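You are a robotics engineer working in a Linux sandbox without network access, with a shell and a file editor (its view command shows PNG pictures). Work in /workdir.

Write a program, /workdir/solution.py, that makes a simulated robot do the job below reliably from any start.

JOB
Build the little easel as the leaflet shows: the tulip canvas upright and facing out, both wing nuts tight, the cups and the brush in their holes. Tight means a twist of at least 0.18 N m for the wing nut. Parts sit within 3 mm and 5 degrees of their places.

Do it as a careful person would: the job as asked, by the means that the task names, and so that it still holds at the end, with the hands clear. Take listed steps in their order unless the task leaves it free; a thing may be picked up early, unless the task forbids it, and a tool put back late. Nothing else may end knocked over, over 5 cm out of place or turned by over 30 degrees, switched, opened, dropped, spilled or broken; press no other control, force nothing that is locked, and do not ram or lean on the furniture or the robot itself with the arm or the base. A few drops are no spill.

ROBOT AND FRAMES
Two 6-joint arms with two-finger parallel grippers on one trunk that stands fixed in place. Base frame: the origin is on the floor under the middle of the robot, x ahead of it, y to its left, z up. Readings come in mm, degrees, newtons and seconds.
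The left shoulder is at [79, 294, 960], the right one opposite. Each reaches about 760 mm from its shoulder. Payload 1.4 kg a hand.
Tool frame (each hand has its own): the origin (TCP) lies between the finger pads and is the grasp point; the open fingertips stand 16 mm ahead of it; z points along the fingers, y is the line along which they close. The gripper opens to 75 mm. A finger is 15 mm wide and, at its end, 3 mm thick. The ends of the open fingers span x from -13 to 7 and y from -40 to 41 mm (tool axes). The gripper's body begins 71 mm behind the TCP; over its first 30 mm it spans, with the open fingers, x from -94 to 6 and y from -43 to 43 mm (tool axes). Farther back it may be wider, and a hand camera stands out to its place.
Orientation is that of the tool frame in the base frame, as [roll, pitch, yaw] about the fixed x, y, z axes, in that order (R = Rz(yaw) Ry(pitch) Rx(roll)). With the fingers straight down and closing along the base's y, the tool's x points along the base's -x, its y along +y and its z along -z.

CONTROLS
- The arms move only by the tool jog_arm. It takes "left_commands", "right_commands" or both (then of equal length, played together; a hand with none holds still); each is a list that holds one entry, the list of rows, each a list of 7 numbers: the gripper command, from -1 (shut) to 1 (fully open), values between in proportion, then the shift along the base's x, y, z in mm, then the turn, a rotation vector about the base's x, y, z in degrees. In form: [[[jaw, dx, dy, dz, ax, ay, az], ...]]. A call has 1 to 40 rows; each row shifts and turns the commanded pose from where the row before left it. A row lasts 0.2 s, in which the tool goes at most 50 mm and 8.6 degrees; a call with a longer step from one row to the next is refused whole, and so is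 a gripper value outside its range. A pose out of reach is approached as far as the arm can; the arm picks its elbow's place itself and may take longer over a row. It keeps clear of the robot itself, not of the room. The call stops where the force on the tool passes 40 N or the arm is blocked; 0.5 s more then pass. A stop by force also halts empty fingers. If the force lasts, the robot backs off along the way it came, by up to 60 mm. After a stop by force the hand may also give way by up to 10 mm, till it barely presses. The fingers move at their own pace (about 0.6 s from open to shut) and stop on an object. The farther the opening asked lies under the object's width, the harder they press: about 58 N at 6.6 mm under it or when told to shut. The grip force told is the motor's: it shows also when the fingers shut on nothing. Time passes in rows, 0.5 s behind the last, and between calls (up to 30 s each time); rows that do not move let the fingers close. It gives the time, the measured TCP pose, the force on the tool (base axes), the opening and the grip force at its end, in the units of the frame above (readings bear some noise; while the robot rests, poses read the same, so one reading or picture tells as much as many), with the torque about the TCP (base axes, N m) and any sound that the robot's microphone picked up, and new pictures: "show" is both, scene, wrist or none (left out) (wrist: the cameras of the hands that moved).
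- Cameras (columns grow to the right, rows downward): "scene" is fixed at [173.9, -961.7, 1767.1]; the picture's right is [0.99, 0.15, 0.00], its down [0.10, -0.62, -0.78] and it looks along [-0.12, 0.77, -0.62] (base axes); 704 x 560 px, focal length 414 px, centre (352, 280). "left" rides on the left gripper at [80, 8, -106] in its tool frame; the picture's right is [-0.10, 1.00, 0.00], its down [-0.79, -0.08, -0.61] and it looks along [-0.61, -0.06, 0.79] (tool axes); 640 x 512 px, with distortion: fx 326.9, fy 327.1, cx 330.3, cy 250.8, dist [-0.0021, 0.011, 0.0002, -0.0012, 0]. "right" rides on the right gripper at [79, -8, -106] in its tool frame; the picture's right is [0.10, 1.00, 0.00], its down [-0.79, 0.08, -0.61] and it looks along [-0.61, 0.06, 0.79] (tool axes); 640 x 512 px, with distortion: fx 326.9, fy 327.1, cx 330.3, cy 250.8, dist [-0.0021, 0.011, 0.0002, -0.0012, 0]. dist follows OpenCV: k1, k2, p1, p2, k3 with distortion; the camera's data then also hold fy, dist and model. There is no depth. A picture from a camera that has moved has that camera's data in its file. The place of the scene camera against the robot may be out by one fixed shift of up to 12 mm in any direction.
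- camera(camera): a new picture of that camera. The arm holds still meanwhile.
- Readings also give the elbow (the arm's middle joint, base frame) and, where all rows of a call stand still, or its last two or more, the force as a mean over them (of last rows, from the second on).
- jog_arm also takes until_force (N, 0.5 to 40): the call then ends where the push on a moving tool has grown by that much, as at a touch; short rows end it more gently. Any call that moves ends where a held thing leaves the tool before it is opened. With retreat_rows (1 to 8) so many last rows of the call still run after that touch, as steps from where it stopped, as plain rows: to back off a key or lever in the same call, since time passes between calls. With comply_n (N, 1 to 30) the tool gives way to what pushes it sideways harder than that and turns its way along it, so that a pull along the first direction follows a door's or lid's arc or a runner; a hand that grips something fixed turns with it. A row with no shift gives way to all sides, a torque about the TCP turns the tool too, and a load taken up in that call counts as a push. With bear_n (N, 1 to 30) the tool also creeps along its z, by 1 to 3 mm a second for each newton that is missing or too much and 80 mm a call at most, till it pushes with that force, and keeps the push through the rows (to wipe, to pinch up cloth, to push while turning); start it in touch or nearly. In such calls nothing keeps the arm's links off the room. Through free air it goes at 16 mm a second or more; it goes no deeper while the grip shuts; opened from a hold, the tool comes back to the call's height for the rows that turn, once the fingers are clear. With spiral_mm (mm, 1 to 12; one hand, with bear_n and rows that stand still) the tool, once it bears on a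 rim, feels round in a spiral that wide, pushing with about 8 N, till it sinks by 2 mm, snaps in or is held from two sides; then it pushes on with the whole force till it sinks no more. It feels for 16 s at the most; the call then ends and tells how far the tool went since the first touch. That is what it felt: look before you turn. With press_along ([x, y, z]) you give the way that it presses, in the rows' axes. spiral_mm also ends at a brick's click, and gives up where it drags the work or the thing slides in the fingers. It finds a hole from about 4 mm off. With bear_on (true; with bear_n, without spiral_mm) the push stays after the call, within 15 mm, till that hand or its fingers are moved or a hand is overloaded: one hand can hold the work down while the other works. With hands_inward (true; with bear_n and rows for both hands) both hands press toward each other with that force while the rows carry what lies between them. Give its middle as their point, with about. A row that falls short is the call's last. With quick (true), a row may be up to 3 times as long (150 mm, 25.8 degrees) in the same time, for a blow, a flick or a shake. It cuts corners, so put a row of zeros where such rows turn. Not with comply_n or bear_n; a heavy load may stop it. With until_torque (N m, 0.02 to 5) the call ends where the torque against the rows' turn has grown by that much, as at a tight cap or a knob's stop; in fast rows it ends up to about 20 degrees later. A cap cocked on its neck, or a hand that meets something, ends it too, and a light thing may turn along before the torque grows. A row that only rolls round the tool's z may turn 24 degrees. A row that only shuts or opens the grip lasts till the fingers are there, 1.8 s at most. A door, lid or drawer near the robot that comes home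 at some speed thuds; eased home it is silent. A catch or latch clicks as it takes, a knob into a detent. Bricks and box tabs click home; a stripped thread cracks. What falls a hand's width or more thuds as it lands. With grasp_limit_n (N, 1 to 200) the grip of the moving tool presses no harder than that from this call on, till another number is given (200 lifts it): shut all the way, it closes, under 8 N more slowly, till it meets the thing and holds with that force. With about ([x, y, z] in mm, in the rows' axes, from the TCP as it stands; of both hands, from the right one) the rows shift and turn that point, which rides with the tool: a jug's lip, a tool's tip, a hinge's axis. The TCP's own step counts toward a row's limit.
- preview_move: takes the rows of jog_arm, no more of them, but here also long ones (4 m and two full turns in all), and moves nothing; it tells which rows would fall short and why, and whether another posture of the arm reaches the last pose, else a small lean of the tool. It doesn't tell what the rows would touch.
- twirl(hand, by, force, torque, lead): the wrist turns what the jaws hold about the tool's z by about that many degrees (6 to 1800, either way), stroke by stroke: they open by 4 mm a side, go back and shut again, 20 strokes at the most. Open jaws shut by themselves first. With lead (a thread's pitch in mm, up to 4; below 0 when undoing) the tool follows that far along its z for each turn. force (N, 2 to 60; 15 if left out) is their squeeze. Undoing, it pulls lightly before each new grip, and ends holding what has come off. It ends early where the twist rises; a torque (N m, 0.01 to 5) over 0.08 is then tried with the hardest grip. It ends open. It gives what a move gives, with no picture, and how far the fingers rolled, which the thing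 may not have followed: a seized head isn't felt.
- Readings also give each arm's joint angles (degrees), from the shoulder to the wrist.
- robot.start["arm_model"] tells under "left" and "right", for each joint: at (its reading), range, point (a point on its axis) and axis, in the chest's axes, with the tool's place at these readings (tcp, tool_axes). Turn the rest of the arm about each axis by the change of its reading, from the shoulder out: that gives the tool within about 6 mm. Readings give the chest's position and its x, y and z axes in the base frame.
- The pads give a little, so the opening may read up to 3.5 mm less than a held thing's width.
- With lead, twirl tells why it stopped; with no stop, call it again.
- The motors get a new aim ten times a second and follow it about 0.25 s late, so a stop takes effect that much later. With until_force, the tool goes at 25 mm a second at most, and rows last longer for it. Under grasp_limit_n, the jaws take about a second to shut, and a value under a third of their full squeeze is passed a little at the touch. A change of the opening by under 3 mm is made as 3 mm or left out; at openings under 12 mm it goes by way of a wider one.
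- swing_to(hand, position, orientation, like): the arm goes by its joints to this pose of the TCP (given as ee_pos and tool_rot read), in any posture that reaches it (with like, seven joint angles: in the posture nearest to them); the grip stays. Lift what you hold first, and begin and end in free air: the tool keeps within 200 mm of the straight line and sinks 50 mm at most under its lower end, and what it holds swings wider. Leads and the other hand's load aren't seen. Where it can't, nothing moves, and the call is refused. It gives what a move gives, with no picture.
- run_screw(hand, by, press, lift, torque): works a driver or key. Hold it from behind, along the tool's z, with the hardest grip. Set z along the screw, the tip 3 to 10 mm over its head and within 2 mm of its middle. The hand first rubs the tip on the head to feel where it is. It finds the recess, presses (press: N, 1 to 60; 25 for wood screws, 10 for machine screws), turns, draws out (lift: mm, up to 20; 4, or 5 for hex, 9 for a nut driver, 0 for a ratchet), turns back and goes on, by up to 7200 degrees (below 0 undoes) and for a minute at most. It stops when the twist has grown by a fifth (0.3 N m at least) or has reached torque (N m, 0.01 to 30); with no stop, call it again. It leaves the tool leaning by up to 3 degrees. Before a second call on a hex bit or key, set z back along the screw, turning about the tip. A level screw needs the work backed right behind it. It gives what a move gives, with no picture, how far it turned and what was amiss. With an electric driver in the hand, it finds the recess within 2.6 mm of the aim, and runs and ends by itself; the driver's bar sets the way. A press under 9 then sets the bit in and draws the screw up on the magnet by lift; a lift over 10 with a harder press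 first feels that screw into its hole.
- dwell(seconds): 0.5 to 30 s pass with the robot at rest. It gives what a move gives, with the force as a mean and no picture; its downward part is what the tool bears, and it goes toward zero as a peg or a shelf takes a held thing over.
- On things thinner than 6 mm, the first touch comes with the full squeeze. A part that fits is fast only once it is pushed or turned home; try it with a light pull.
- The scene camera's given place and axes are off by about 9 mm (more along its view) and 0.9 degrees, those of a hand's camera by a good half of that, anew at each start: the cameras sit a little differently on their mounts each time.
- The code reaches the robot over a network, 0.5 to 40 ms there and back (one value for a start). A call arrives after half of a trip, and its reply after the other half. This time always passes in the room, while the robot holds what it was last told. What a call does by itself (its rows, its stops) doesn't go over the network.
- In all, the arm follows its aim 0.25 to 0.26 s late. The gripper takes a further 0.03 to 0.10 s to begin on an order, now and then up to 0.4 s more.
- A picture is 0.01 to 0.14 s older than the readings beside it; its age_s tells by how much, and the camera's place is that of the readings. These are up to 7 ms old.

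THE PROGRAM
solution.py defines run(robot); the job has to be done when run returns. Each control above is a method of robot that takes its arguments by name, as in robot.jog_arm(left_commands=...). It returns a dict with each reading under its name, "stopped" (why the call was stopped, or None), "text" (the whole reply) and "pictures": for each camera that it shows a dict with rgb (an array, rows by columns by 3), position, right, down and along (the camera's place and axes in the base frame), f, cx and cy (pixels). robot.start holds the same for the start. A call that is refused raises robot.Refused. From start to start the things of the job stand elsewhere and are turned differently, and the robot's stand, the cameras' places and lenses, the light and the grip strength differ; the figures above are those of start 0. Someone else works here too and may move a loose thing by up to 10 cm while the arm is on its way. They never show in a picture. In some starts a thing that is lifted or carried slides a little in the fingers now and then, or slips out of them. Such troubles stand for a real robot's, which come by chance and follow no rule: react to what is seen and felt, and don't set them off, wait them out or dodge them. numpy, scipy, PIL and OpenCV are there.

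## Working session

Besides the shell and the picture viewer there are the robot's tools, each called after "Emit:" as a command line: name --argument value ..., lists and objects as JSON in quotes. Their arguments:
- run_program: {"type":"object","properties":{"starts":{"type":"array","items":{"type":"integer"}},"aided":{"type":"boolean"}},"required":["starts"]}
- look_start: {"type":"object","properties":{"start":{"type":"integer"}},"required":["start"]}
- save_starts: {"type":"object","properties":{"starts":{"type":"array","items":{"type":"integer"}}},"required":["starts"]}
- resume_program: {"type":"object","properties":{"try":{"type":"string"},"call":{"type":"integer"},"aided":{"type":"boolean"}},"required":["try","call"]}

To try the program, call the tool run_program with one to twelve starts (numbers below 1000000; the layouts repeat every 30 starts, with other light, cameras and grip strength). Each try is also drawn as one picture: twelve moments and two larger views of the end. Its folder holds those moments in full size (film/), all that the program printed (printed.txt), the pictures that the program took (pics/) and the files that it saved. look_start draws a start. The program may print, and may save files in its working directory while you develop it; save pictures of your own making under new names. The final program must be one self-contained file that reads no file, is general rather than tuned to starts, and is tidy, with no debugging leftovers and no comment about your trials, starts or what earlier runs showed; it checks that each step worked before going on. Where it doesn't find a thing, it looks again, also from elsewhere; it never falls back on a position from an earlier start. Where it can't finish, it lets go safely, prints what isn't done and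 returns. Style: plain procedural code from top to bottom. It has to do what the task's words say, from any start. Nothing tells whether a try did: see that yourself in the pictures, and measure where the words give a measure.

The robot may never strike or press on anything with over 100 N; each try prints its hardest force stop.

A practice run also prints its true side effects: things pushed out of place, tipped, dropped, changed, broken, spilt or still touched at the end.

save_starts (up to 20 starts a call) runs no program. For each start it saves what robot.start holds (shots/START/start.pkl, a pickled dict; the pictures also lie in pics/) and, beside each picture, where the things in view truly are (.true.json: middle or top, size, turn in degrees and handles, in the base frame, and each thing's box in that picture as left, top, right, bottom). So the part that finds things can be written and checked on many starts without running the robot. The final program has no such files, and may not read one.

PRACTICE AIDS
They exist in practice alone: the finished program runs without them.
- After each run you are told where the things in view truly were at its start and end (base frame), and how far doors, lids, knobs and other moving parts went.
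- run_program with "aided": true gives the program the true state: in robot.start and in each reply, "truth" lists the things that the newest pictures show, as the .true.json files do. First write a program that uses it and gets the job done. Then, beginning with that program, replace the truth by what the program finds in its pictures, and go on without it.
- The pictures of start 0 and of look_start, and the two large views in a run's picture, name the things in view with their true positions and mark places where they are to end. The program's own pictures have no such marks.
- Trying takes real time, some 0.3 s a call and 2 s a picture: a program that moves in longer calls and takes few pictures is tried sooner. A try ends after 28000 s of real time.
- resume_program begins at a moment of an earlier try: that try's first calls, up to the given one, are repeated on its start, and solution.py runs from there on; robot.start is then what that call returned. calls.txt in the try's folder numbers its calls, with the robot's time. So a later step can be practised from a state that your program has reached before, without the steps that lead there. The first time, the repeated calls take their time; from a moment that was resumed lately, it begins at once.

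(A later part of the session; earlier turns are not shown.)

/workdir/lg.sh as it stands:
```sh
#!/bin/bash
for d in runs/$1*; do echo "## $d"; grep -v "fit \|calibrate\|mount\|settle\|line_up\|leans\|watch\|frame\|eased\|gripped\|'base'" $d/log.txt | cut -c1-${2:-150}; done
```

Emit:
run_program --starts '[7,12,14,19]' --aided true

```text
start 7: the program ran to its end; ended at 1710 s after 649 calls; force stops 0; side effects: none; picture: runs/034_start7/film.png
truly, at the start (base frame, mm): easel base middle [464.0, 17.0, 753.0], turned -93.0 degrees; canvas ledge middle [448.0, -232.0, 753.0], turned -88.0 degrees; tulip canvas middle [525.0, 260.0, 790.0], turned -90.0 degrees; canvas clamp middle [447.0, 290.0, 746.0], turned -101.0 degrees; easel crossbar middle [378.0, -230.0, 746.0], turned -97.0 degrees; red paintbrush middle [515.0, -180.0, 809.0], turned -90.0 degrees; easel upright middle [363.0, 266.0, 748.0], turned 90.0 degrees; ledge peg middle [224.0, 92.0, 747.0], turned -125.0 degrees; washer middle [515.0, -235.0, 757.0], turned -90.0 degrees; dipper cup middle [327.0, -392.0, 761.0], turned -169.0 degrees; easel upright middle [243.0, 271.0, 748.0], turned 82.0 degrees; ledge peg middle [262.0, -147.0, 747.0], turned -157.0 degrees; washer middle [515.0, -280.0, 757.0], turned -90.0 degrees; dipper cup middle [391.0, -393.0, 761.0], turned 119.0 degrees; wing nut middle [322.0, -28.0, 748.0], turned 109.0 degrees; wing nut middle [310.0, -216.0, 748.0], turned -80.0 degrees
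truly, at the end (base frame, mm): easel base middle [405.0, -32.0, 753.0], turned -48.0 degrees; canvas ledge middle [403.0, -367.0, 753.0], turned -49.0 degrees; tulip canvas middle [525.0, 260.0, 790.0], turned -90.0 degrees; canvas clamp middle [447.0, 290.0, 746.0], turned -101.0 degrees; easel crossbar middle [322.0, -335.0, 746.0], turned -58.0 degrees; easel upright middle [365.0, 15.0, 774.0], turned -41.0 degrees; ledge peg middle [353.0, 161.0, 747.0], turned -67.0 degrees; washer middle [515.0, -235.0, 757.0], turned -90.0 degrees; dipper cup middle [325.0, -393.0, 761.0], turned -170.0 degrees; easel upright middle [298.0, -52.0, 779.0], turned 128.0 degrees; washer middle [515.0, -280.0, 757.0], turned -90.0 degrees; dipper cup middle [379.0, -403.0, 761.0], turned 114.0 degrees
Stopped because the base was not found - still to be fitted: peg, ledge, canvas, clamp, crossbar, washer, washer, nut, nut, cup, cup, brush

start 12: the program ran to its end; ended at 809 s after 416 calls; force stops 0; side effects: none; picture: runs/034_start12/film.png
truly, at the start (base frame, mm): easel base middle [442.0, 33.0, 753.0], turned -95.0 degrees; canvas ledge middle [453.0, -378.0, 753.0], turned -170.0 degrees; tulip canvas middle [525.0, 260.0, 790.0], turned -90.0 degrees; canvas clamp middle [425.0, 306.0, 746.0], turned -88.0 degrees; easel crossbar middle [387.0, -197.0, 746.0], turned -70.0 degrees; red paintbrush middle [515.0, -180.0, 809.0], turned -90.0 degrees; easel upright middle [355.0, 288.0, 748.0], turned 90.0 degrees; ledge peg middle [604.0, 104.0, 747.0], turned -9.0 degrees; washer middle [515.0, -235.0, 757.0], turned -90.0 degrees; dipper cup middle [224.0, -307.0, 761.0], turned 78.0 degrees; easel upright middle [259.0, 248.0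, 748.0], turned 87.0 degrees; ledge peg middle [593.0, -50.0, 747.0], turned 120.0 degrees; washer middle [515.0, -280.0, 757.0], turned -90.0 degrees; dipper cup middle [309.0, -138.0, 761.0], turned -17.0 degrees; wing nut middle [276.0, -245.0, 748.0], turned 26.0 degrees; wing nut middle [218.0, 48.0, 748.0], turned 23.0 degrees
truly, at the end (base frame, mm): easel base middle [337.0, 93.0, 753.0], turned -91.0 degrees; canvas ledge middle [453.0, -378.0, 753.0], turned -170.0 degrees; tulip canvas middle [530.0, 264.0, 790.0], turned -90.0 degrees; canvas clamp middle [425.0, 306.0, 746.0], turned -88.0 degrees; easel crossbar middle [387.0, -197.0, 746.0], turned -70.0 degrees; red paintbrush middle [515.0, -180.0, 809.0], turned -90.0 degrees; easel upright middle [371.0, 37.0, 848.0], turned 89.0 degrees; ledge peg middle [293.0, -493.0, 747.0], turned -105.0 degrees; washer middle [515.0, -235.0, 757.0], turned -90.0 degrees; dipper cup middle [224.0, -307.0, 761.0], turned 78.0 degrees; easel upright middle [573.0, 120.0, 748.0], turned 156.0 degrees; ledge peg middle [593.0, -50.0, 747.0], turned 120.0 degrees; washer middle [515.0, -280.0, 757.0], turned -90.0 degrees; dipper cup middle [309.0, -138.0, 761.0], turned -17.0 degrees
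Stopped because the peg 1 is out of reach - still to be fitted: peg, peg, ledge, canvas, clamp, crossbar, washer, washer, nut, nut, cup, cup, brush

start 14: the program ran to its end; ended at 1328 s after 640 calls; force stops 2, the hardest at 67 N; side effects: none; picture: runs/034_start14/film.png
truly, at the start (base frame, mm): easel base middle [451.0, -48.0, 753.0], turned -90.0 degrees; canvas ledge middle [453.0, -332.0, 753.0], turned -90.0 degrees; tulip canvas middle [525.0, 210.0, 790.0], turned -90.0 degrees; canvas clamp middle [445.0, 211.0, 746.0], turned -93.0 degrees; easel crossbar middle [315.0, -281.0, 746.0], turned -85.0 degrees; red paintbrush middle [515.0, -230.0, 809.0], turned -90.0 degrees; easel upright middle [365.0, 224.0, 748.0], turned 94.0 degrees; ledge peg middle [605.0, 94.0, 747.0], turned -128.0 degrees; washer middle [505.0, -286.0, 757.0], turned -97.0 degrees; dipper cup middle [324.0, -128.0, 761.0], turned 56.0 degrees; easel upright middle [269.0, 270.0, 748.0], turned 89.0 degrees; ledge peg middle [224.0, -39.0, 747.0], turned -155.0 degrees; washer middle [515.0, -330.0, 757.0], turned -90.0 degrees; dipper cup middle [431.0, -471.0, 761.0], turned 26.0 degrees; wing nut middle [241.0, 104.0, 748.0], turned 29.0 degrees; wing nut middle [297.0, -16.0, 748.0], turned -62.0 degrees
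truly, at the end (base frame, mm): easel base middle [538.0, 4.0, 753.0], turned -104.0 degrees; canvas ledge middle [562.0, -2.0, 807.0], turned -104.0 degrees; tulip canvas middle [553.0, -5.0, 853.0], turned -103.0 degrees; red paintbrush middle [515.0, -230.0, 809.0], turned -90.0 degrees; easel upright middle [585.0, 49.0, 848.0], turned 76.0 degrees; dipper cup middle [343.0, -547.0, 761.0], turned 3.0 degrees; dipper cup middle [431.0, -471.0, 761.0], turned 26.0 degrees; wing nut middle [337.0, -147.0, 748.0], turned 66.0 degrees
Stopped because the nut 1 is out of reach - still to be fitted: nut, nut, cup, cup, brush

start 19: the program ran to its end; ended at 1453 s after 820 calls; force stops 0; side effects: none; picture: runs/034_start19/film.png
truly, at the start (base frame, mm): easel base middle [476.0, 111.0, 753.0], turned -90.0 degrees; canvas ledge middle [555.0, -254.0, 753.0], turned 9.0 degrees; tulip canvas middle [525.0, 360.0, 790.0], turned -90.0 degrees; canvas clamp middle [436.0, 405.0, 746.0], turned -96.0 degrees; easel crossbar middle [386.0, -240.0, 746.0], turned -114.0 degrees; red paintbrush middle [515.0, -80.0, 809.0], turned -90.0 degrees; easel upright middle [346.0, 380.0, 748.0], turned 93.0 degrees; ledge peg middle [418.0, -48.0, 747.0], turned 75.0 degrees; washer middle [506.0, -134.0, 757.0], turned -97.0 degrees; dipper cup middle [410.0, -122.0, 761.0], turned -85.0 degrees; easel upright middle [236.0, 332.0, 748.0], turned 86.0 degrees; ledge peg middle [301.0, 183.0, 747.0], turned -98.0 degrees; washer middle [515.0, -180.0, 757.0], turned -90.0 degrees; dipper cup middle [279.0, -246.0, 761.0], turned 80.0 degrees; wing nut middle [214.0, 128.0, 748.0], turned -74.0 degrees; wing nut middle [343.0, 43.0, 748.0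], turned -84.0 degrees
truly, at the end (base frame, mm): easel base middle [386.0, 129.0, 753.0], turned -88.0 degrees; canvas ledge middle [410.0, 130.0, 807.0], turned -89.0 degrees; tulip canvas middle [402.0, 131.0, 853.0], turned -89.0 degrees; canvas clamp middle [406.0, 130.0, 904.0], turned -89.0 degrees; easel crossbar middle [421.0, 130.0, 932.0], turned -89.0 degrees; easel upright middle [419.0, 185.0, 848.0], turned 92.0 degrees; washer middle [423.0, 74.0, 939.0], turned -51.0 degrees; dipper cup middle [410.0, -122.0, 761.0], turned -85.0 degrees; easel upright middle [422.0, 75.0, 848.0], turned 92.0 degrees; washer middle [420.0, 184.0, 939.0], turned -107.0 degrees; wing nut middle [419.0, 185.0, 948.0], turned 174.0 degrees
Stopped because the left arm was stopped on its way - still to be fitted: nut, cup, cup, brush
```

```bash
cd /workdir && ls runs/034_start7 | head -30 && ./lg.sh 034_start7 190 | head -120
```

```text
calls.pk
calls.txt
film
film.png
fits.pk
log.txt
pics
printed.txt
solution.py
state_112.pk
state_127.pk
state_143.pk
state_165.pk
state_182.pk
state_199.pk
state_329.pk
state_344.pk
state_40.pk
state_470.pk
state_483.pk
state_498.pk
state_57.pk
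state_70.pk
state_84.pk
state_99.pk
views.pk
## runs/034_start7
[40] base [472.  34.] -95.0 [(78, np.float64(0.97)), (202, np.float64(0.97)), (164, np.float64(0.96)), (213, np.float64(0.99)), (225, np.float64(0.99)), (193, np.float64(0.98)), (57, np.floa
[40] base [451.44  17.13] -92.44 [(77, np.float64(0.97)), (202, np.float64(0.97)), (164, np.float64(0.95)), (213, np.float64(0.98)), (225, np.float64(0.99)), (193, np.float64(0.98)), (57, np
[40] base [451.42  17.12] -92.44 [(77, np.float64(0.97)), (202, np.float64(0.97)), (164, np.float64(0.96)), (213, np.float64(0.98)), (225, np.float64(0.99)), (193, np.float64(0.98)), (57, np
[40] locate leaflet [0.91 0.66] [0.9  0.67] [0.87 0.7 ] [0.84 0.67]
[40] locate ledge [0.93 0.99] [0.93 0.78] [0.93 0.72] [0.5  0.99]
[40] locate rack [0.7  1.05] [0.27 1.05] [0.25 1.  ] [0.24 1.  ]
[40] locate clamp [0.95 1.53] [0.95 1.2 ] [0.94 1.19] [0.76 1.53]
[40] locate upright 1 [0.8  1.47] [0.78 1.31] [0.8  1.15] [0.74 1.28]
[40] locate upright 2 [0.74 1.28] [0.75 1.2 ] [0.74 1.06] [0.74 1.  ]
[40] locate crossbar [0.89 1.4 ] [0.89 1.4 ] [0.89 1.19] [0.89 1.19]
[40] locate stand [0.91 0.97] [0.91 0.97] [0.91 0.76] [0.91 0.76]
[40] tulips {-1: [0.0], 1: [0.0, np.float32(0.05771699), np.float32(0.058879565), np.float32(0.053689588), np.float32(0.058350507), np.float32(0.055785548)]}
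[40] locate cup 1 [0.82 1.38] [0.81 1.38] [0.82 1.21] [0.82 1.21]
[40] locate cup 2 [0.82 1.21] [0.82 1.21] [0.93 0.52] [0.92 0.52]
[40] locate peg 1 [0.78 1.36] [0.77 1.19] [0.63 0.87] [0.62 0.86]
[40] locate peg 2 [0.77 1.19] [0.9 0.8] [0.63 0.87] [0.45 1.19]
[40] locate nut 1 [0.7  1.33] [0.7  1.33] [0.67 1.14] [0.67 1.14]
[40] locate nut 2 [0.89 0.77] [0.87 0.77] [0.67 1.14] [0.67 1.14]
 [ 852.  620.]]
[40] sites [451.  17.] -92: 32.5 [415.  20.] -90: 29.0 [400.   0.] -90: 28.8 [430.   0.] -90: 30.9 [430.  40.] -100: 32.2 [385.  20.] -90: 29.3 [415.  40.] -70: 31.2 [400.  20.] -110: 31.3
[40] slide plan 3.98 [451.42  17.12 423.8   12.85 400.     0.  ] [] [('left', 31, np.float64(2.4))]
[54] slid [ 3.95  3.62  5.24  0.52 -0.82  0.  ]
[70] === FIT upright 1 left 1.32
[90] entered? 0 -11.11 [ 0.36  2.64 -8.75]
[91] home? -0.7 [-0.05  1.56 -0.7 ]
[92] pushed 2.5 -0.98 [-1.29  0.29 -0.98] [-0.22  0.35 -0.2 ] [0.1, 1.6, 2.5]
[98] placed upright 1 left 184 0.83 [-0.92  0.11 -0.41 -0.32 -0.27 -0.32]
[99] placed upright 1 right 216 0.79 [ 1.22 -1.06 -0.27 -0.39  0.38 -0.4 ]
[99]   TRUTH easel upright [55. 35. 83.] yaw -180.0 tilt 0 [748.0, 949.0]
[99] === FIT upright 2 left 1.55
[118] entered? 0 -8.27 [-0.3   1.2  -6.13]
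[119] home? -0.37 [-0.56  0.92 -0.37]
[120] pushed 2.5 -0.11 [-1.44 -0.31 -0.11] [-0.27  0.31 -0.32] [-1.0, -0.7, 1.4]
[126] placed upright 2 left 179 0.8 [-1.22 -0.15 -2.07 -0.26 -0.67 -0.64]
[127] placed upright 2 right 188 0.71 [ 2.03 -0.94  2.4  -0.48  0.02  0.06]
[127]   TRUTH easel upright [55. 35. 82.] yaw -180.0 tilt 0 [748.0, 949.0]
[127]   TRUTH easel upright [-55.  35.  82.] yaw -180.0 tilt 0 [748.0, 949.0]
[127] === FIT peg 1 left 3.61
[140] hold 6.52 [95.24 -5.61  0.  ] [ 0.19  0.16 -0.97]
[149] entered? 0 -4.96 [3.75 0.77 0.9 ]
[152] twisted 7 9.03 [-9.05  0.53 -2.07]
[155] twisted 9 4.3 [-4.28  2.23  1.31]
[158] easel moved [ 5.73 -0.44 -2.51]
[158] twisted 10 -0.31 [0.36 0.72 1.35]
[165] placed peg 1 left 121 0.79 [ 2.51 -1.49 -1.61  0.74  0.9  -1.31]
[165]   TRUTH ledge peg [-54.18  21.19  22.  ] yaw 2.0 tilt 2 [780.0, 795.0]
[165] === MOVE peg 2 left 7.27 0.0 [334.08 550.26]
[182] === FIT peg 2 left 2.59
[195] hold 3.78 [83.93 61.18 -0.  ] [-0.15  0.41 -0.9 ]
[205] entered? 0 1.05 [-2.66  1.52 -2.2 ]
[209] easel moved [-1.77 -2.16 -0.17]
[211] entered? 1 -3.55 [1.94 2.64 0.34]
[212] !! left None ['left hand out of reach, approached as far as the arm can: row 3 (row 3: the arm would meet the other arm; short by 4.0 mm and 1.0 degrees)']
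[213] !! left None ['left hand out of reach, approached as far as the arm can: row 1 (row 1: the arm would meet the other arm; short by 15.0 mm and 3.0 degrees)']
[214] easel moved [2.21 2.88 0.55]
[214] twisted 7 17.02 [-16.89   1.07   3.92]
[222] entered? 2 -3.11 [1.44 1.33 3.92]
[223] !! left None ['left hand out of reach, approached as far as the arm can: row 3 (row 3: the arm would meet the other arm; short by 10.0 mm and 2.0 degrees)']
[225] twisted 7 19.21 [-19.2    0.72   0.7 ]
[229] easel moved [-3.15 -3.31 -0.66]
[233] entered? 3 -0.35 [-1.28  1.09  1.04]
[240] entered? 4 -4.23 [2.67 2.44 0.7 ]
[241] !! left None ['left hand out of reach, approached as far as the arm can: row 4 (row 4: the arm would meet the other arm; short by 9.0 mm and 2.0 degrees)']
[242] !! left None ['left hand out of reach, approached as far as the arm can: row 1 (row 1: the arm would meet the other arm; short by 16.0 mm and 3.0 degrees)']
[243] easel moved [2.93 3.75 0.7 ]
[243] twisted 7 18.28 [-18.29   0.5    0.58]
[247] easel moved [-2.51 -2.93 -0.43]
[251] entered? 5 -2.89 [1.25 1.76 3.05]
[252] !! left None ['left hand out of reach, approached as far as the arm can: row 3 (row 3: the arm would meet the other arm; short by 4.0 mm and 1.0 degrees)']
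[253] !! left None ['left hand out of reach, approached as far as the arm can: row 1 (row 1: the arm would meet the other arm; short by 11.0 mm and 3.0 degrees)']
[254] easel moved [2.77 2.81 0.35]
[254] twisted 7 17.11 [-17.11   1.02   2.73]
[258] easel moved [-2.85 -3.42 -0.61]
[262] entered? 6 -2.33 [ 0.68  1.11 -2.4 ]
[263] !! left None ['left hand out of reach, approached as far as the arm can: row 3 (row 3: the arm would meet the other arm; short by 9.0 mm and 2.0 degrees)']
[264] !! left None ['left hand out of reach, approached as far as the arm can: row 1 (row 1: the arm would meet the other arm; short by 11.0 mm and 2.0 degrees)']
[265] easel moved [2.24 2.86 0.66]
[265] twisted 7 21.69 [-21.72  -0.96  -3.08]
[269] easel moved [-1.9  -2.47 -0.5 ]
[271] entered? 7 -3.17 [1.55 1.9  1.82]
[272] !! left None ['left hand out of reach, approached as far as the arm can: row 4 (row 4: the arm would meet the other arm; short by 10.0 mm and 2.0 degrees)']
[273] !! left None ['left hand out of reach, approached as far as the arm can: row 1 (row 1: the arm would meet the other arm; short by 15.0 mm and 3.0 degrees)']
[274] easel moved [2.46 3.   0.47]
[274] twisted 7 17.66 [-17.69   0.58   0.57]
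[278] easel moved [-2.28 -3.27 -0.44]
[282] entered? 8 -1.81 [0.18 1.91 1.  ]
[283] !! left None ['left hand out of reach, approached as far as the arm can: row 3 (row 3: the arm would meet the other arm; short by 6.0 mm and 1.0 degrees)']
[284] !! left None ['left hand out of reach, approached as far as the arm can: row 1 (row 1: the arm would meet the other arm; short by 8.0 mm and 1.0 degrees)']
[285] easel moved [1.74 3.1  0.52]
[285] twisted 7 19.0 [-18.94   0.7    3.12]
[293] entered? 9 0.84 [-2.57 -0.61  0.19]
[296] easel moved [-1.89 -2.73 -0.57]
[300] entered? 10 -3.56 [1.95 2.11 1.55]
[301] !! left None ['left hand out of reach, approached as far as the arm can: row 3 (row 3: the arm would meet the other arm; short by 10.0 mm and 2.0 degrees)']
[302] !! left None ['left hand out of reach, approached as far as the arm can: row 1 (row 1: the arm would meet the other arm; short by 11.0 mm and 2.0 degrees)']
[303] easel moved [2.14 2.38 0.41]
[303] twisted 7 16.31 [-16.3    0.39   2.04]
[304] !! left None ['left hand out of reach, approached as far as the arm can: row 2 (row 2: the arm would meet the other arm; short by 5.0 mm and 1.0 degrees)']
[305] !! left None ['left hand out of reach, approached as far as the arm can: row 1 (row 1: the arm would meet the other arm; short by 19.0 mm and 4.0 degrees)']
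[306] twisted 9 17.98 [-17.99   0.21   0.4 ]
[307] !! left None ['left hand out of reach, approached as far as the arm can: row 1 (row 1: the arm would meet the other arm; short by 14.0 mm and 4.0 degrees)']
[310] easel moved [-2.67 -2.83 -0.57]
[314] entered? 11 -2.52 [0.93 1.94 0.85]
[315] !! left None ['left hand out of reach, approached as far as the arm can: row 4 (row 4: the arm would meet the other arm; short by 9.0 mm and 2.0 degrees)']
[316] !! left None ['left hand out of reach, approached as far as the arm can: row 1 (row 1: the arm would meet the other arm; short by 20.0 mm and 4.0 degrees)']
[317] easel moved [2.69 3.09 0.67]
[317] twisted 7 18.42 [-18.41   0.72   2.97]
[318] TROUBLE the peg 2 did not go in
[329] === FIT peg 2 left 4.53
[330] resync left [ 9.51 -2.69  9.65 -1.31 -1.66  1.13]
[340] hold 3.39 [94.33 49.31 -0.  ] [-0.06  0.42 -0.91]
[350] entered? 0 -8.76 [7.23 0.16 2.21]
[353] TROUBLE the easel is not where it was
[366] resync right [10.35 -6.87 10.66  0.79 -1.41 -1.81]
[367] locate base [0.51 0.87] [0.51 0.6 ] [0.3  0.87] [0.28 0.77]
[368] resync right [ -9.75   7.73 -11.58   0.46  -1.56   2.25]
[369] resync left [ 50.45  23.74  59.9   -1.67 -11.29   5.17]
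[370] locate base [0.27 0.62] [0.27 0.6 ] [0.2  0.78] [0.16 0.78]
[371] resync left [ 26.04 -32.04  -3.61  -6.01  -5.07   0.61]
```

View /workdir/runs/034_start7/film.png

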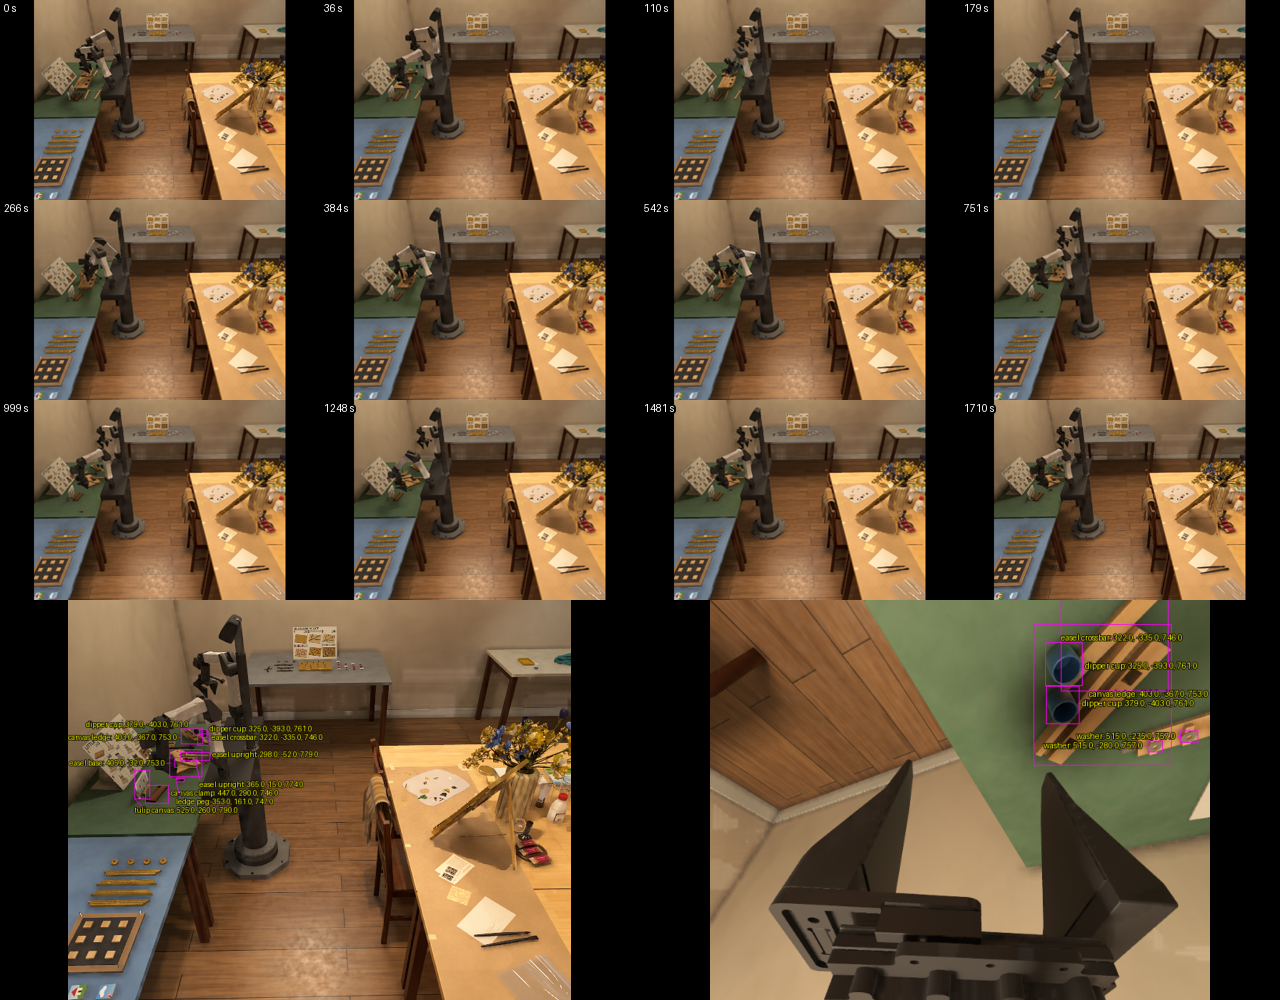

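```bash
cd /workdir && grep -n "^\[3[3-6][0-9]\]" runs/034_start7/log.txt | cut -c1-200 | head -70; sed -n 338,356p runs/034_start7/calls.txt | cut -c1-200
```

```text
1186:[330] resync left [ 9.51 -2.69  9.65 -1.31 -1.66  1.13]
1187:[331]   fit peg 2 n 139 sup 0.81 [ 2.21  0.74 -1.57  0.    0.06  3.09]
1188:[334]   settle [-0.01 -1.77  0.35] [ 0.32  0.52 -0.28]
1189:[335]   settle [ 0.21 -0.2  -1.17]
1190:[336] gripped peg 2 12.7 58.0 [-0.16  0.3  -0.96]
1191:[340]   fit base n 146 sup 0.98 [-1.07 -0.77  0.93 -0.35  0.25 -0.24]
1192:[340]   fit held peg 2 n 28 sup 0.79 [-0.22 -0.02 -0.19 -0.    0.37 -0.01]
1193:[340]   fit mate n 117 sup 0.16 [ 2.22 -0.61 -1.18  0.03 -0.03 -0.42]
1194:[340] line_up [ 0.    0.    0.    0.    0.    0.    0.02 -0.03  0.19 -0.36 -0.    0.01] [2.52 2.67 2.52 0.8  0.64 0.64]
1195:[340] hold 3.39 [94.33 49.31 -0.  ] [-0.06  0.42 -0.91]
1196:[343]   settle [1.56 1.11 2.6 ] [1.24 0.15 0.44]
1197:[344] leans [39.25 43.24] [ 5.29 10.37] [0, 1]
1198:[345]   settle [-1.69  0.74 -0.12]
1199:[346]   fit base n 113 sup 0.86 [-1.05 -0.52  0.98 -0.21  0.09 -0.1 ]
1200:[346]   fit held peg 2 n 28 sup 0.82 [-0.16 -0.03 -0.17 -0.02  0.48  0.  ]
1201:[346]   fit mate n 59 sup 0.3 [ 2.52 -0.73 -0.89  0.02 -0.03 -0.1 ]
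1202:[346] line_up [ 0.    0.    0.    0.    0.    0.    0.03 -0.07  0.11 -0.48  0.01  0.01] [2.52 2.67 2.52 0.78 0.64 0.64]
1203:[349]   settle [-0.85  0.89 -0.98] [-0.53  0.8  -0.63] [ 0.71 -1.21  1.9 ]
1204:[350] entered? 0 -8.76 [7.23 0.16 2.21]
1205:[353]   fit base n 40 sup 0.88 [-2.39 -1.81  1.62  0.15 -0.29 -0.67]
1206:[353]   fit held peg 2 n 19 sup 1.0 [-0.14 -0.04 -0.31 -0.    0.05 -0.02]
1207:[353]   fit mate n 104 sup 0.24 [ 3.06  0.38  0.6   0.01 -0.04 -0.04]
1208:[353] TROUBLE the easel is not where it was
1209:[360]   settle [-1.21  0.17 -0.38]
1210:[366] resync right [10.35 -6.87 10.66  0.79 -1.41 -1.81]
1211:[367]   fit base n 566 sup 0.52 [-1.64  1.27  0.39 -0.11 -0.18  0.28]
1212:[367]   fit base n 567 sup 0.51 [-0.    0.01  0.39 -0.12 -0.18  0.01]
1213:[367]   fit base n 514 sup 0.3 [-1.78  1.78 -0.79  0.02  0.19 -1.76]
1214:[367]   fit base n 514 sup 0.3 [-0.    0.   -0.78  0.02  0.19  0.  ]
1215:[367]   fit base n 566 sup 0.52 [-1.21  2.15  0.39 -0.11 -0.18 -1.64]
1216:[367]   fit base n 567 sup 0.51 [-0.   -0.    0.39 -0.11 -0.18  0.  ]
1217:[367]   fit base n 416 sup 0.22 [-7.75  0.5   0.32 -0.02  0.09  3.22]
1218:[367]   fit base n 413 sup 0.22 [-0.   -0.01  0.31 -0.03  0.09  0.01]
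1219:[367]   fit base n 380 sup 0.28 [-7.49  0.73  1.17 -0.11  0.07  3.22]
1220:[367]   fit base n 380 sup 0.28 [ 0.01  0.01  1.22 -0.11  0.06  0.  ]
1221:[367]   fit base n 415 sup 0.1 [-6.79 18.8   0.87  0.11 -0.07  0.92]
1222:[367]   fit base n 405 sup 0.1 [-2.34  2.74  0.98  0.03 -0.05  0.68]
1223:[367]   fit base n 488 sup 0.14 [-2.37  9.43  1.68  0.02 -0.15  2.33]
1224:[367]   fit base n 554 sup 0.12 [ 0.65  2.1   0.05 -0.12  0.17  2.91]
1225:[367]   fit base n 386 sup 0.09 [-8.54  2.99  0.48  0.14  0.07  2.02]
1226:[367]   fit base n 362 sup 0.14 [-8.25 -0.43  0.01  0.09 -0.05  4.24]
1227:[367]   fit base n 411 sup 0.08 [14.09  0.69 -0.61  0.6   0.07 -1.79]
1228:[367]   fit base n 400 sup 0.07 [ 0.83 -1.92 -0.15  0.08  0.01 -2.34]
1229:[367]   fit base n 395 sup 0.13 [-1.79  2.95 -2.08 -0.26 -0.07  1.07]
1230:[367]   fit base n 410 sup 0.14 [ 2.13 -0.55 -1.49 -0.3   0.17  1.03]
1231:[367]   fit base n 541 sup 0.14 [-8.66 -1.7  -0.79  0.07 -0.16  4.02]
1232:[367]   fit base n 557 sup 0.16 [ 2.04 -1.28 -0.13  0.15  0.19  1.94]
1233:[367] locate base [0.51 0.87] [0.51 0.6 ] [0.3  0.87] [0.28 0.77]
1234:[368] resync right [ -9.75   7.73 -11.58   0.46  -1.56   2.25]
1235:[369] resync left [ 50.45  23.74  59.9   -1.67 -11.29   5.17]
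338 586.6 s jog_arm
339 590.1 s jog_arm
340 590.1 s camera
341 600.9 s jog_arm
342 602.0 s jog_arm
343 602.8 s jog_arm
344 605.9 s jog_arm
345 607.0 s jog_arm
346 607.0 s camera
347 608.1 s jog_arm
348 608.8 s jog_arm
349 609.5 s jog_arm
350 617.0 s jog_arm
351 625.2 s jog_arm
352 626.8 s jog_arm
353 626.8 s camera
354 630.2 s jog_arm
355 632.2 s jog_arm
356 634.0 s jog_arm
```

```bash
cd /workdir && ./lg.sh 034_start12 170 | grep -v "locate .*\] \[.*\] \[.*\] \[" | head -100
```

```text
## runs/034_start12
[40] base [434.  38.] -95.0 [(70, np.float64(0.97)), (253, np.float64(0.96)), (241, np.float64(0.84)), (208, np.float64(0.93)), (132, np.float64(1.0)), (233, np.float64(0
[40] base [434.32  30.78] -95.16 [(70, np.float64(0.97)), (253, np.float64(0.96)), (241, np.float64(0.84)), (208, np.float64(0.93)), (132, np.float64(1.0)), (233, np.floa
[40] base [434.32  30.78] -95.16 [(70, np.float64(0.97)), (253, np.float64(0.96)), (241, np.float64(0.84)), (208, np.float64(0.93)), (132, np.float64(1.0)), (233, np.floa
[40] tulips {-1: [0.0], 1: [0.0, np.float32(0.06174298), np.float32(0.0785047), np.float32(0.0659623), np.float32(0.06799933), np.float32(0.061219808)]}
 [ 856.  616.]]
[40] sites [434.  31.] -95: 28.8 [400.  20.] -90: 28.5 [415.   0.] -100: 29.8 [415.  40.] -80: 29.8 [415.  40.] -110: 32.3 [430.  60.] -80: 31.9 [385.  40.] -90: 29.5 [41
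[40] slide plan 3.37 [434.32  30.78 416.85  25.23 400.    20.  ] [] [('left', 31, np.float64(2.4))]
[54] slid [ 2.48  1.33  3.79  0.58 -0.23 -0.85]
[70] === MOVE peg 2 right 13.01 -16 [ 512.66 -479.84]
[85] === FIT upright 2 left 1.38
[106] entered? 0 -9.5 [ 0.6   1.34 -7.19]
[107] home? -0.42 [ 0.31  0.57 -0.42]
[108] pushed 2.5 -0.59 [-0.52  0.11 -0.59] [-0.14  0.25 -0.25] [-3.1, 1.3, 1.8]
[114] placed upright 2 left 201 0.8 [ 0.08  0.93  0.79 -0.05 -1.01  0.63]
[115] placed upright 2 right 244 0.7 [ 1.18 -0.06  0.91 -0.23  0.51 -0.45]
[115]   TRUTH easel upright [55. 34. 83.] yaw -180.0 tilt 0 [748.0, 949.0]
[115] === FIT upright 1 left 1.54
[136] entered? 0 -9.37 [ 0.6   2.09 -7.2 ]
[137] home? -0.23 [ 0.91  1.13 -0.23]
[138] pushed 2.5 -0.45 [ 0.33  0.44 -0.45] [ 0.22  0.08 -0.12] [-1.3, -0.3, 1.4]
[144] placed upright 1 left 181 0.77 [-0.06  0.5  -0.5  -0.05 -0.59  0.12]
[145] placed upright 1 right 183 0.71 [ 1.64  0.03  2.84 -0.33 -0.1   0.13]
[145]   TRUTH easel upright [55. 34. 82.] yaw -180.0 tilt 0 [748.0, 949.0]
[145]   TRUTH easel upright [-55.  36.  82.] yaw -180.0 tilt 0 [748.0, 949.0]
[145] === FIT peg 2 right 2.54
[158] hold 3.61 [-83.12  53.13  -0.  ] [-0.24 -0.42 -0.88]
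[169] entered? 0 1.73 [-3.82  1.56  0.77]
[177] entered? 1 -1.3 [-0.85 -1.88  1.68]
[181] easel moved [-1.98  2.17  0.  ]
[185] entered? 2 -0.05 [-2.1  -0.42  1.02]
[193] entered? 3 -1.03 [-1.1  -0.93  1.01]
[201] entered? 4 -0.44 [-1.72 -1.61  1.1 ]
[209] entered? 5 -1.59 [-0.56 -1.79  0.44]
[210] !! right None ['right hand out of reach, approached as far as the arm can: row 3 (row 3: the arm would meet the other arm; short by 6.0 mm and 1.0 degrees)']
[211] !! right None ['right hand out of reach, approached as far as the arm can: row 1 (row 1: the arm would meet the other arm; short by 17.0 mm and 4.0 degrees)']
[212] easel moved [ 2.91 -2.99 -0.44]
[212] twisted 7 20.56 [-20.58  -0.25   0.59]
[213] !! right None ['right hand out of reach, approached as far as the arm can: row 1 (row 1: the arm would meet the other arm; short by 4.0 mm and 3.0 degrees)']
[214] !! right None ['right hand out of reach, approached as far as the arm can: row 1 (row 1: the arm would meet the other arm; short by 3.0 mm and 3.0 degrees)']
[215] !! right None ['right hand out of reach, approached as far as the arm can: row 1 (row 1: the arm would meet the other arm; short by 4.0 mm and 3.0 degrees)']
[217] !! right None ['right hand out of reach, approached as far as the arm can: row 1 (row 1: the arm would meet the other arm; short by 10.0 mm and 3.0 degrees)']
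[220] entered? 6 -1.34 [-0.77  1.45 10.4 ]
[228] entered? 7 0.07 [-2.25 -1.89  2.17]
[232] easel moved [-2.95  3.23  0.49]
[236] entered? 8 0.33 [-2.49 -1.38  0.94]
[240] easel moved [ 1.97 -2.34 -0.43]
[244] entered? 9 -0.55 [-1.58 -0.48  0.98]
[248] easel moved [-1.94  2.22  0.49]
[252] entered? 10 0.65 [-2.8  -1.9   1.45]
[256] easel moved [ 2.02 -2.22 -0.43]
[260] entered? 11 -0.58 [-1.57 -1.64  1.32]
[261] TROUBLE the peg 2 did not go in
[273] === FIT peg 2 right 4.94
[274] resync right [  2.11  -3.16 -24.01   2.01  -9.56   5.74]
[275] TROUBLE the peg 2 is not where it was
[278] === FIT peg 2 right 2.79
[288] !! right None ["right hand out of reach, approached as far as the arm can: row 19 (row 19: the arm can't take that pose from this posture; short by 10.0 mm and 1.0 
[288] TROUBLE the right arm was stopped on its way
[294] === FIT peg 2 right 5.12
[306] TROUBLE the easel is not where it was
[316] === FIT peg 2 right 7.08
[328] easel moved [ 5.34  4.5  -0.37]
[328] hold 3.33 [-83.12  53.13  -0.  ] [-0.26 -0.41 -0.88]
[339] entered? 0 -9.92 [8.21 0.45 6.28]
[342] TROUBLE the easel is not where it was
[357] === MOVE peg 2 right 7.38 0.0 [ 283.5  -496.44]
[358] !! left None ["left hand out of reach, approached as far as the arm can: row 6 (row 6: the arm can't take that pose from this posture; short by 41.0 mm and 3.0 degr
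[358] TROUBLE the left arm was stopped on its way
[358] === MOVE peg 2 right 7.38 0.0 [ 283.5  -496.44]
[374] === FIT peg 2 right 2.65
[386] hold 3.32 [-83.12  53.13  -0.  ] [-0.26 -0.41 -0.88]
[395] entered? 0 -9.67 [7.69 2.27 7.77]
[398] TROUBLE the easel is not where it was
[411] resync right [  6.39 -17.89   5.38  -5.43   2.08  -7.04]
[412] === MOVE peg 1 left inf 0.0 False
[412] TROUBLE the peg 1 is out of reach
[413] === MOVE peg 1 left inf 0.0 False
[413] TROUBLE the peg 1 is out of reach
[414] === MOVE peg 1 left inf 0.0 False
[414] TROUBLE the peg 1 is out of reach
[416] resync right [-7.05 14.84 -1.9  -2.08 -1.23  2.3 ]
```

```bash
cd /workdir && ./lg.sh 034_start14 150 | grep -v "locate .*\] \[.*\] \[.*\] \[\|stroke\|placed\|^\[40\]" | awk '/TRUTH/{print substr($0,1,95);next}{print}' | head -130
```

```text
## runs/034_start14
 [ 856.  570.]]
[55] slide plan 4.07 [445.28 -48.12 429.83 -43.85 415.   -40.  ] [] [('right', 31, np.float64(2.4))]
[70] slid [10.07  0.72  7.37  1.18 -1.7  -2.  ]
[73] easel moved [-2.12 -1.71  1.01]
[87] === MOVE peg 2 left 11.23 8 [509.31 476.79]
[90] TROUBLE the peg 2 is not where it was
[94] === MOVE canvas left 26.82 0.0 [412.64 488.05]
[109] === MOVE peg 2 left 16.13 45 [310.64 520.69]
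[111] TROUBLE the peg 2 is not where it was
[115] === FIT upright 2 left 1.4
[134] entered? 0 -9.83 [-0.5   1.09 -7.34]
[135] home? 0.17 [-0.38  0.38  0.17]
[136] pushed 2.5 0.04 [-1.56 -0.83  0.04] [-0.13 -0.01 -0.63] [1.5, 0.5, 1.5]
[143]   TRUTH easel upright [55.12 34.81 82.  ] yaw 179.0 tilt 0 [748.0, 949.0]
[143] === FIT upright 1 left 1.41
[164] entered? 0 -8.36 [-0.08  2.25 -6.4 ]
[165] home? -0.05 [ 0.2   1.23 -0.05]
[166] pushed 2.5 -0.07 [-0.8  -0.14 -0.07] [ 0.07  0.16 -0.25] [-1.3, 0.6, 3.2]
[173]   TRUTH easel upright [-55.19  35.07  82.  ] yaw -180.0 tilt 0 [748.0, 949.0]
[173]   TRUTH easel upright [55.12 34.81 82.  ] yaw 179.0 tilt 0 [748.0, 949.0]
[173] === FIT peg 2 left 2.77
[184] hold 6.06 [ 83.1  -48.78   0.  ] [ 0.1   0.09 -0.99]
[191] entered? 0 -2.25 [0.41 0.19 0.91]
[194] twisted 7 12.06 [-11.9   -1.96   0.38]
[197] slid in the hand 0.49 0.86 [ 4.29  0.58 -3.06 -0.24 13.54  0.08]
[197] twisted 9 15.85 [-13.67  -1.16  -9.86]
[200] twisted 10 8.66 [-8.77 -0.3  -0.81]
[203] twisted 11 4.49 [-4.61  0.32 -1.01]
[206] twisted 11 3.37 [-3.42  0.5  -0.95]
[209] easel moved [ 1.65  0.14 -0.65]
[209] twisted 12 3.62 [-3.72  0.49 -0.5 ]
[212] easel moved [ 2.37 -0.69 -0.97]
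[212] twisted 12 3.58 [-3.72  0.8  -0.28]
[215] easel moved [ 2.58 -0.7  -1.21]
[215] twisted 13 3.95 [-4.07  0.92  0.47]
[218] twisted 14 0.11 [-0.39  0.7   0.36]
[221] twisted 15 -6.07 [5.89 1.17 0.23]
[228] easel moved [ 4.86 -3.95 -3.18]
[228]   TRUTH ledge peg [-54.72  25.9   22.  ] yaw 1.0 tilt 1 [781.0, 795.0]
[228] === MOVE peg 1 left 7.4 0.0 [356.88 189.05]
[230] !! left stopped in row 22 (left hand): the arm was blocked (arm near the robot's body); the commanded pose is now the measured one []
[230] TROUBLE the left arm was stopped on its way
[231] === MOVE peg 1 left 7.4 0.0 [356.88 189.05]
[232] !! left None ["left hand out of reach, approached as far as the arm can: row 3 (row 3: the arm would meet the robot's body; short by 3.0 mm and 
[232] TROUBLE the left arm was stopped on its way
[233] === MOVE peg 1 left 7.4 0.0 [356.88 189.05]
[234] !! left None ["left hand out of reach, approached as far as the arm can: row 3 (row 3: the arm would meet the robot's body; short by 4.0 mm and 
[234] TROUBLE the left arm was stopped on its way
[235] === MOVE peg 1 left 7.4 0.0 [356.88 189.05]
[236] !! left None ["left hand out of reach, approached as far as the arm can: row 4 (row 4: the arm would meet the robot's body; short by 3.0 mm and 
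[236] TROUBLE the left arm was stopped on its way
[237] === MOVE peg 1 left 7.4 0.0 [356.88 189.05]
[238] !! left None ["left hand out of reach, approached as far as the arm can: row 4 (row 4: the arm would meet the robot's body; short by 5.0 mm and 
[238] TROUBLE the left arm was stopped on its way
[239] === MOVE peg 1 left 7.4 0.0 [356.88 189.05]
[242] !! left None ["left hand out of reach, approached as far as the arm can: row 1 (row 1: the arm would meet the robot's body; short by 12.0 mm and
[254] === FIT peg 1 right 2.64
[265] hold 6.1 [-63.43  -9.81  -0.  ] [ 0.22 -0.26 -0.94]
[276] entered? 0 -4.87 [ 4.01 -1.86  0.57]
[279] twisted 7 9.63 [-9.6  -0.83 -0.51]
[282] twisted 9 5.7 [-5.7  -0.27 -0.22]
[285] twisted 10 2.48 [-2.47 -0.06 -0.85]
[288] twisted 11 -1.02 [1.02 0.13 0.13]
[295]   TRUTH ledge peg [-54.72  25.9   22.  ] yaw 1.0 tilt 1 [781.0, 795.0]
[295]   TRUTH ledge peg [55.44 26.13 22.  ] yaw 0.0 tilt 2 [780.0, 795.0]
[295] === MOVE ledge right 9.05 0.0 [ 512.87 -528.32]
[309] === FIT ledge right 3.95
[329] entered? 0 -14.49 [ -2.25  -4.64 -12.95]
[330] home? 1.43 [0.03 0.66 1.34]
[331] pushed 2.5 -0.1 [-1.12  1.31 -0.6 ] [0.48 0.91 0.  ] [1.7, 0.0, 0.6]
[337] easel moved [ 2.48 -1.24 -0.12]
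[338] easel moved [-0.67  2.49  0.01]
[338]   TRUTH canvas ledge [-0.69 25.07 42.  ] yaw 0.0 tilt 1 [794.0, 821.0]
[338] === FIT canvas left 2.04
[360] entered? 0 -8.59 [-2.83  3.29 -5.72]
[365] aside -2.17 0.98
[370] aside -0.15 0.81
[376]   TRUTH tulip canvas [-0.16 16.03 87.  ] yaw 0.0 tilt 1 [808.0, 898.0]
[376] === FIT clamp left 2.67
[397] entered? 0 -12.45 [-1.7   4.43 -8.8 ]
[398] home? 0.77 [ 0.23 -0.16  0.41]
[399] pushed 2.5 -0.08 [-0.28  1.   -0.56] [-0.52  0.49 -0.04] [-0.5, -0.3, 3.0]
[406]   TRUTH canvas clamp [ -0.95  20.08 138.  ] yaw -1.0 tilt 1 [898.0, 911.0]
[406] === FIT crossbar right 2.28
[426] entered? 0 -8.25 [-1.59 -4.19 -6.5 ]
[427] home? -0.53 [-0.8  -1.11 -0.68]
[428] pushed 2.5 -1.22 [-0.8   0.36 -1.27] [0.03 0.37 0.26] [0.8, 0.4, 2.5]
[435]   TRUTH easel crossbar [ -1.16  35.11 166.  ] yaw 0.0 tilt 0 [926.0, 938.0]
[435] === FIT washer 2 right 3.24
[457] entered? 0 0.6 [0.37 0.86 4.14]
[465] entered? 1 1.9 [1.33 0.62 5.44]
[474] entered? 2 1.41 [1.06 2.26 4.96]
[478] slid in the hand 0.45 0.85 [ 0.38  0.    1.24  0.09 16.34 -0.07]
[482] entered? 3 -8.69 [-3.74 -0.97 -4.99]
[483] home? 4.64 [-0.56  1.62  1.65]
[489]   TRUTH washer [-67.23  35.57 173.  ] yaw 105.0 tilt 0 [938.0, 940.0]
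[489] === FIT washer 1 right 3.28
[509] entered? 0 -0.93 [ 1.54 -0.01  2.05]
[517] entered? 1 -8.53 [ 0.18 -1.84 -5.56]
[518] home? 2.82 [ 0.6  -1.1  -0.19]
[524]   TRUTH washer [ 53.92  35.23 173.  ] yaw 32.0 tilt 0 [938.0, 940.0]
[524]   TRUTH washer [-68.23  35.62 173.  ] yaw 105.0 tilt 0 [938.0, 940.0]
[524] === FIT nut 1 left 2.68
[538] TROUBLE the easel is not where it was
[547] resync left [-12.57  22.82 -10.35   4.75   4.78   2.62]
[549] resync left [ 15.32 -20.68  12.64   4.77   3.53  -4.08]
[550] resync right [ 11.54 -67.13  31.85 -10.82  -2.72  -4.35]
[552] resync right [-10.6   66.77 -32.89  -5.11 -11.17   0.47]
[554] === FIT nut 1 left 5.65
[557] TROUBLE the nut 1 is not where it was
[560] locate nut 1 [0.01 0.6 ] [0.   0.53] [0.   0.53]
[563] === MOVE nut 2 left 8.34 0.0 [300.39 503.66]
[577] === FIT nut 2 left 3.0
[589] TROUBLE the easel is not where it was
[599] !! right stopped in row 24 (right hand): the force on the tool passed its limit at 67 N (the readings are from after the stop); the commanded po
[600] resync right [ 47.44 -24.78  40.7    1.12  -9.36  -6.92]
[602] resync right [-53.23  27.31 -49.39   3.74 -11.37   7.01]
[603] resync left [20.15 23.93 16.73  1.43 -4.62  4.01]
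[605] resync left [-21.46 -22.67 -19.06  -2.92   2.29  -4.9 ]
[609] resync right [-7.36 -5.93  2.05 -0.55  1.28 -2.14]
[611] resync right [ 8.3   8.05 -2.59 -1.15 -1.64  2.03]
[625] !! right stopped in row 25 (right hand): the force on the tool passed its limit at 50 N (the readings are from after the stop); the commanded po
[626] resync right [-2.19  1.05 -8.72  1.2  -0.03 -0.21]
[632] TROUBLE the base was not found
[636] === MOVE nut 1 left inf 0.0 False
[636] TROUBLE the nut 1 is out of reach
[637] === MOVE nut 1 left inf 0.0 False
[637] TROUBLE the nut 1 is out of reach
[638] === MOVE nut 1 left inf 0.0 False
```

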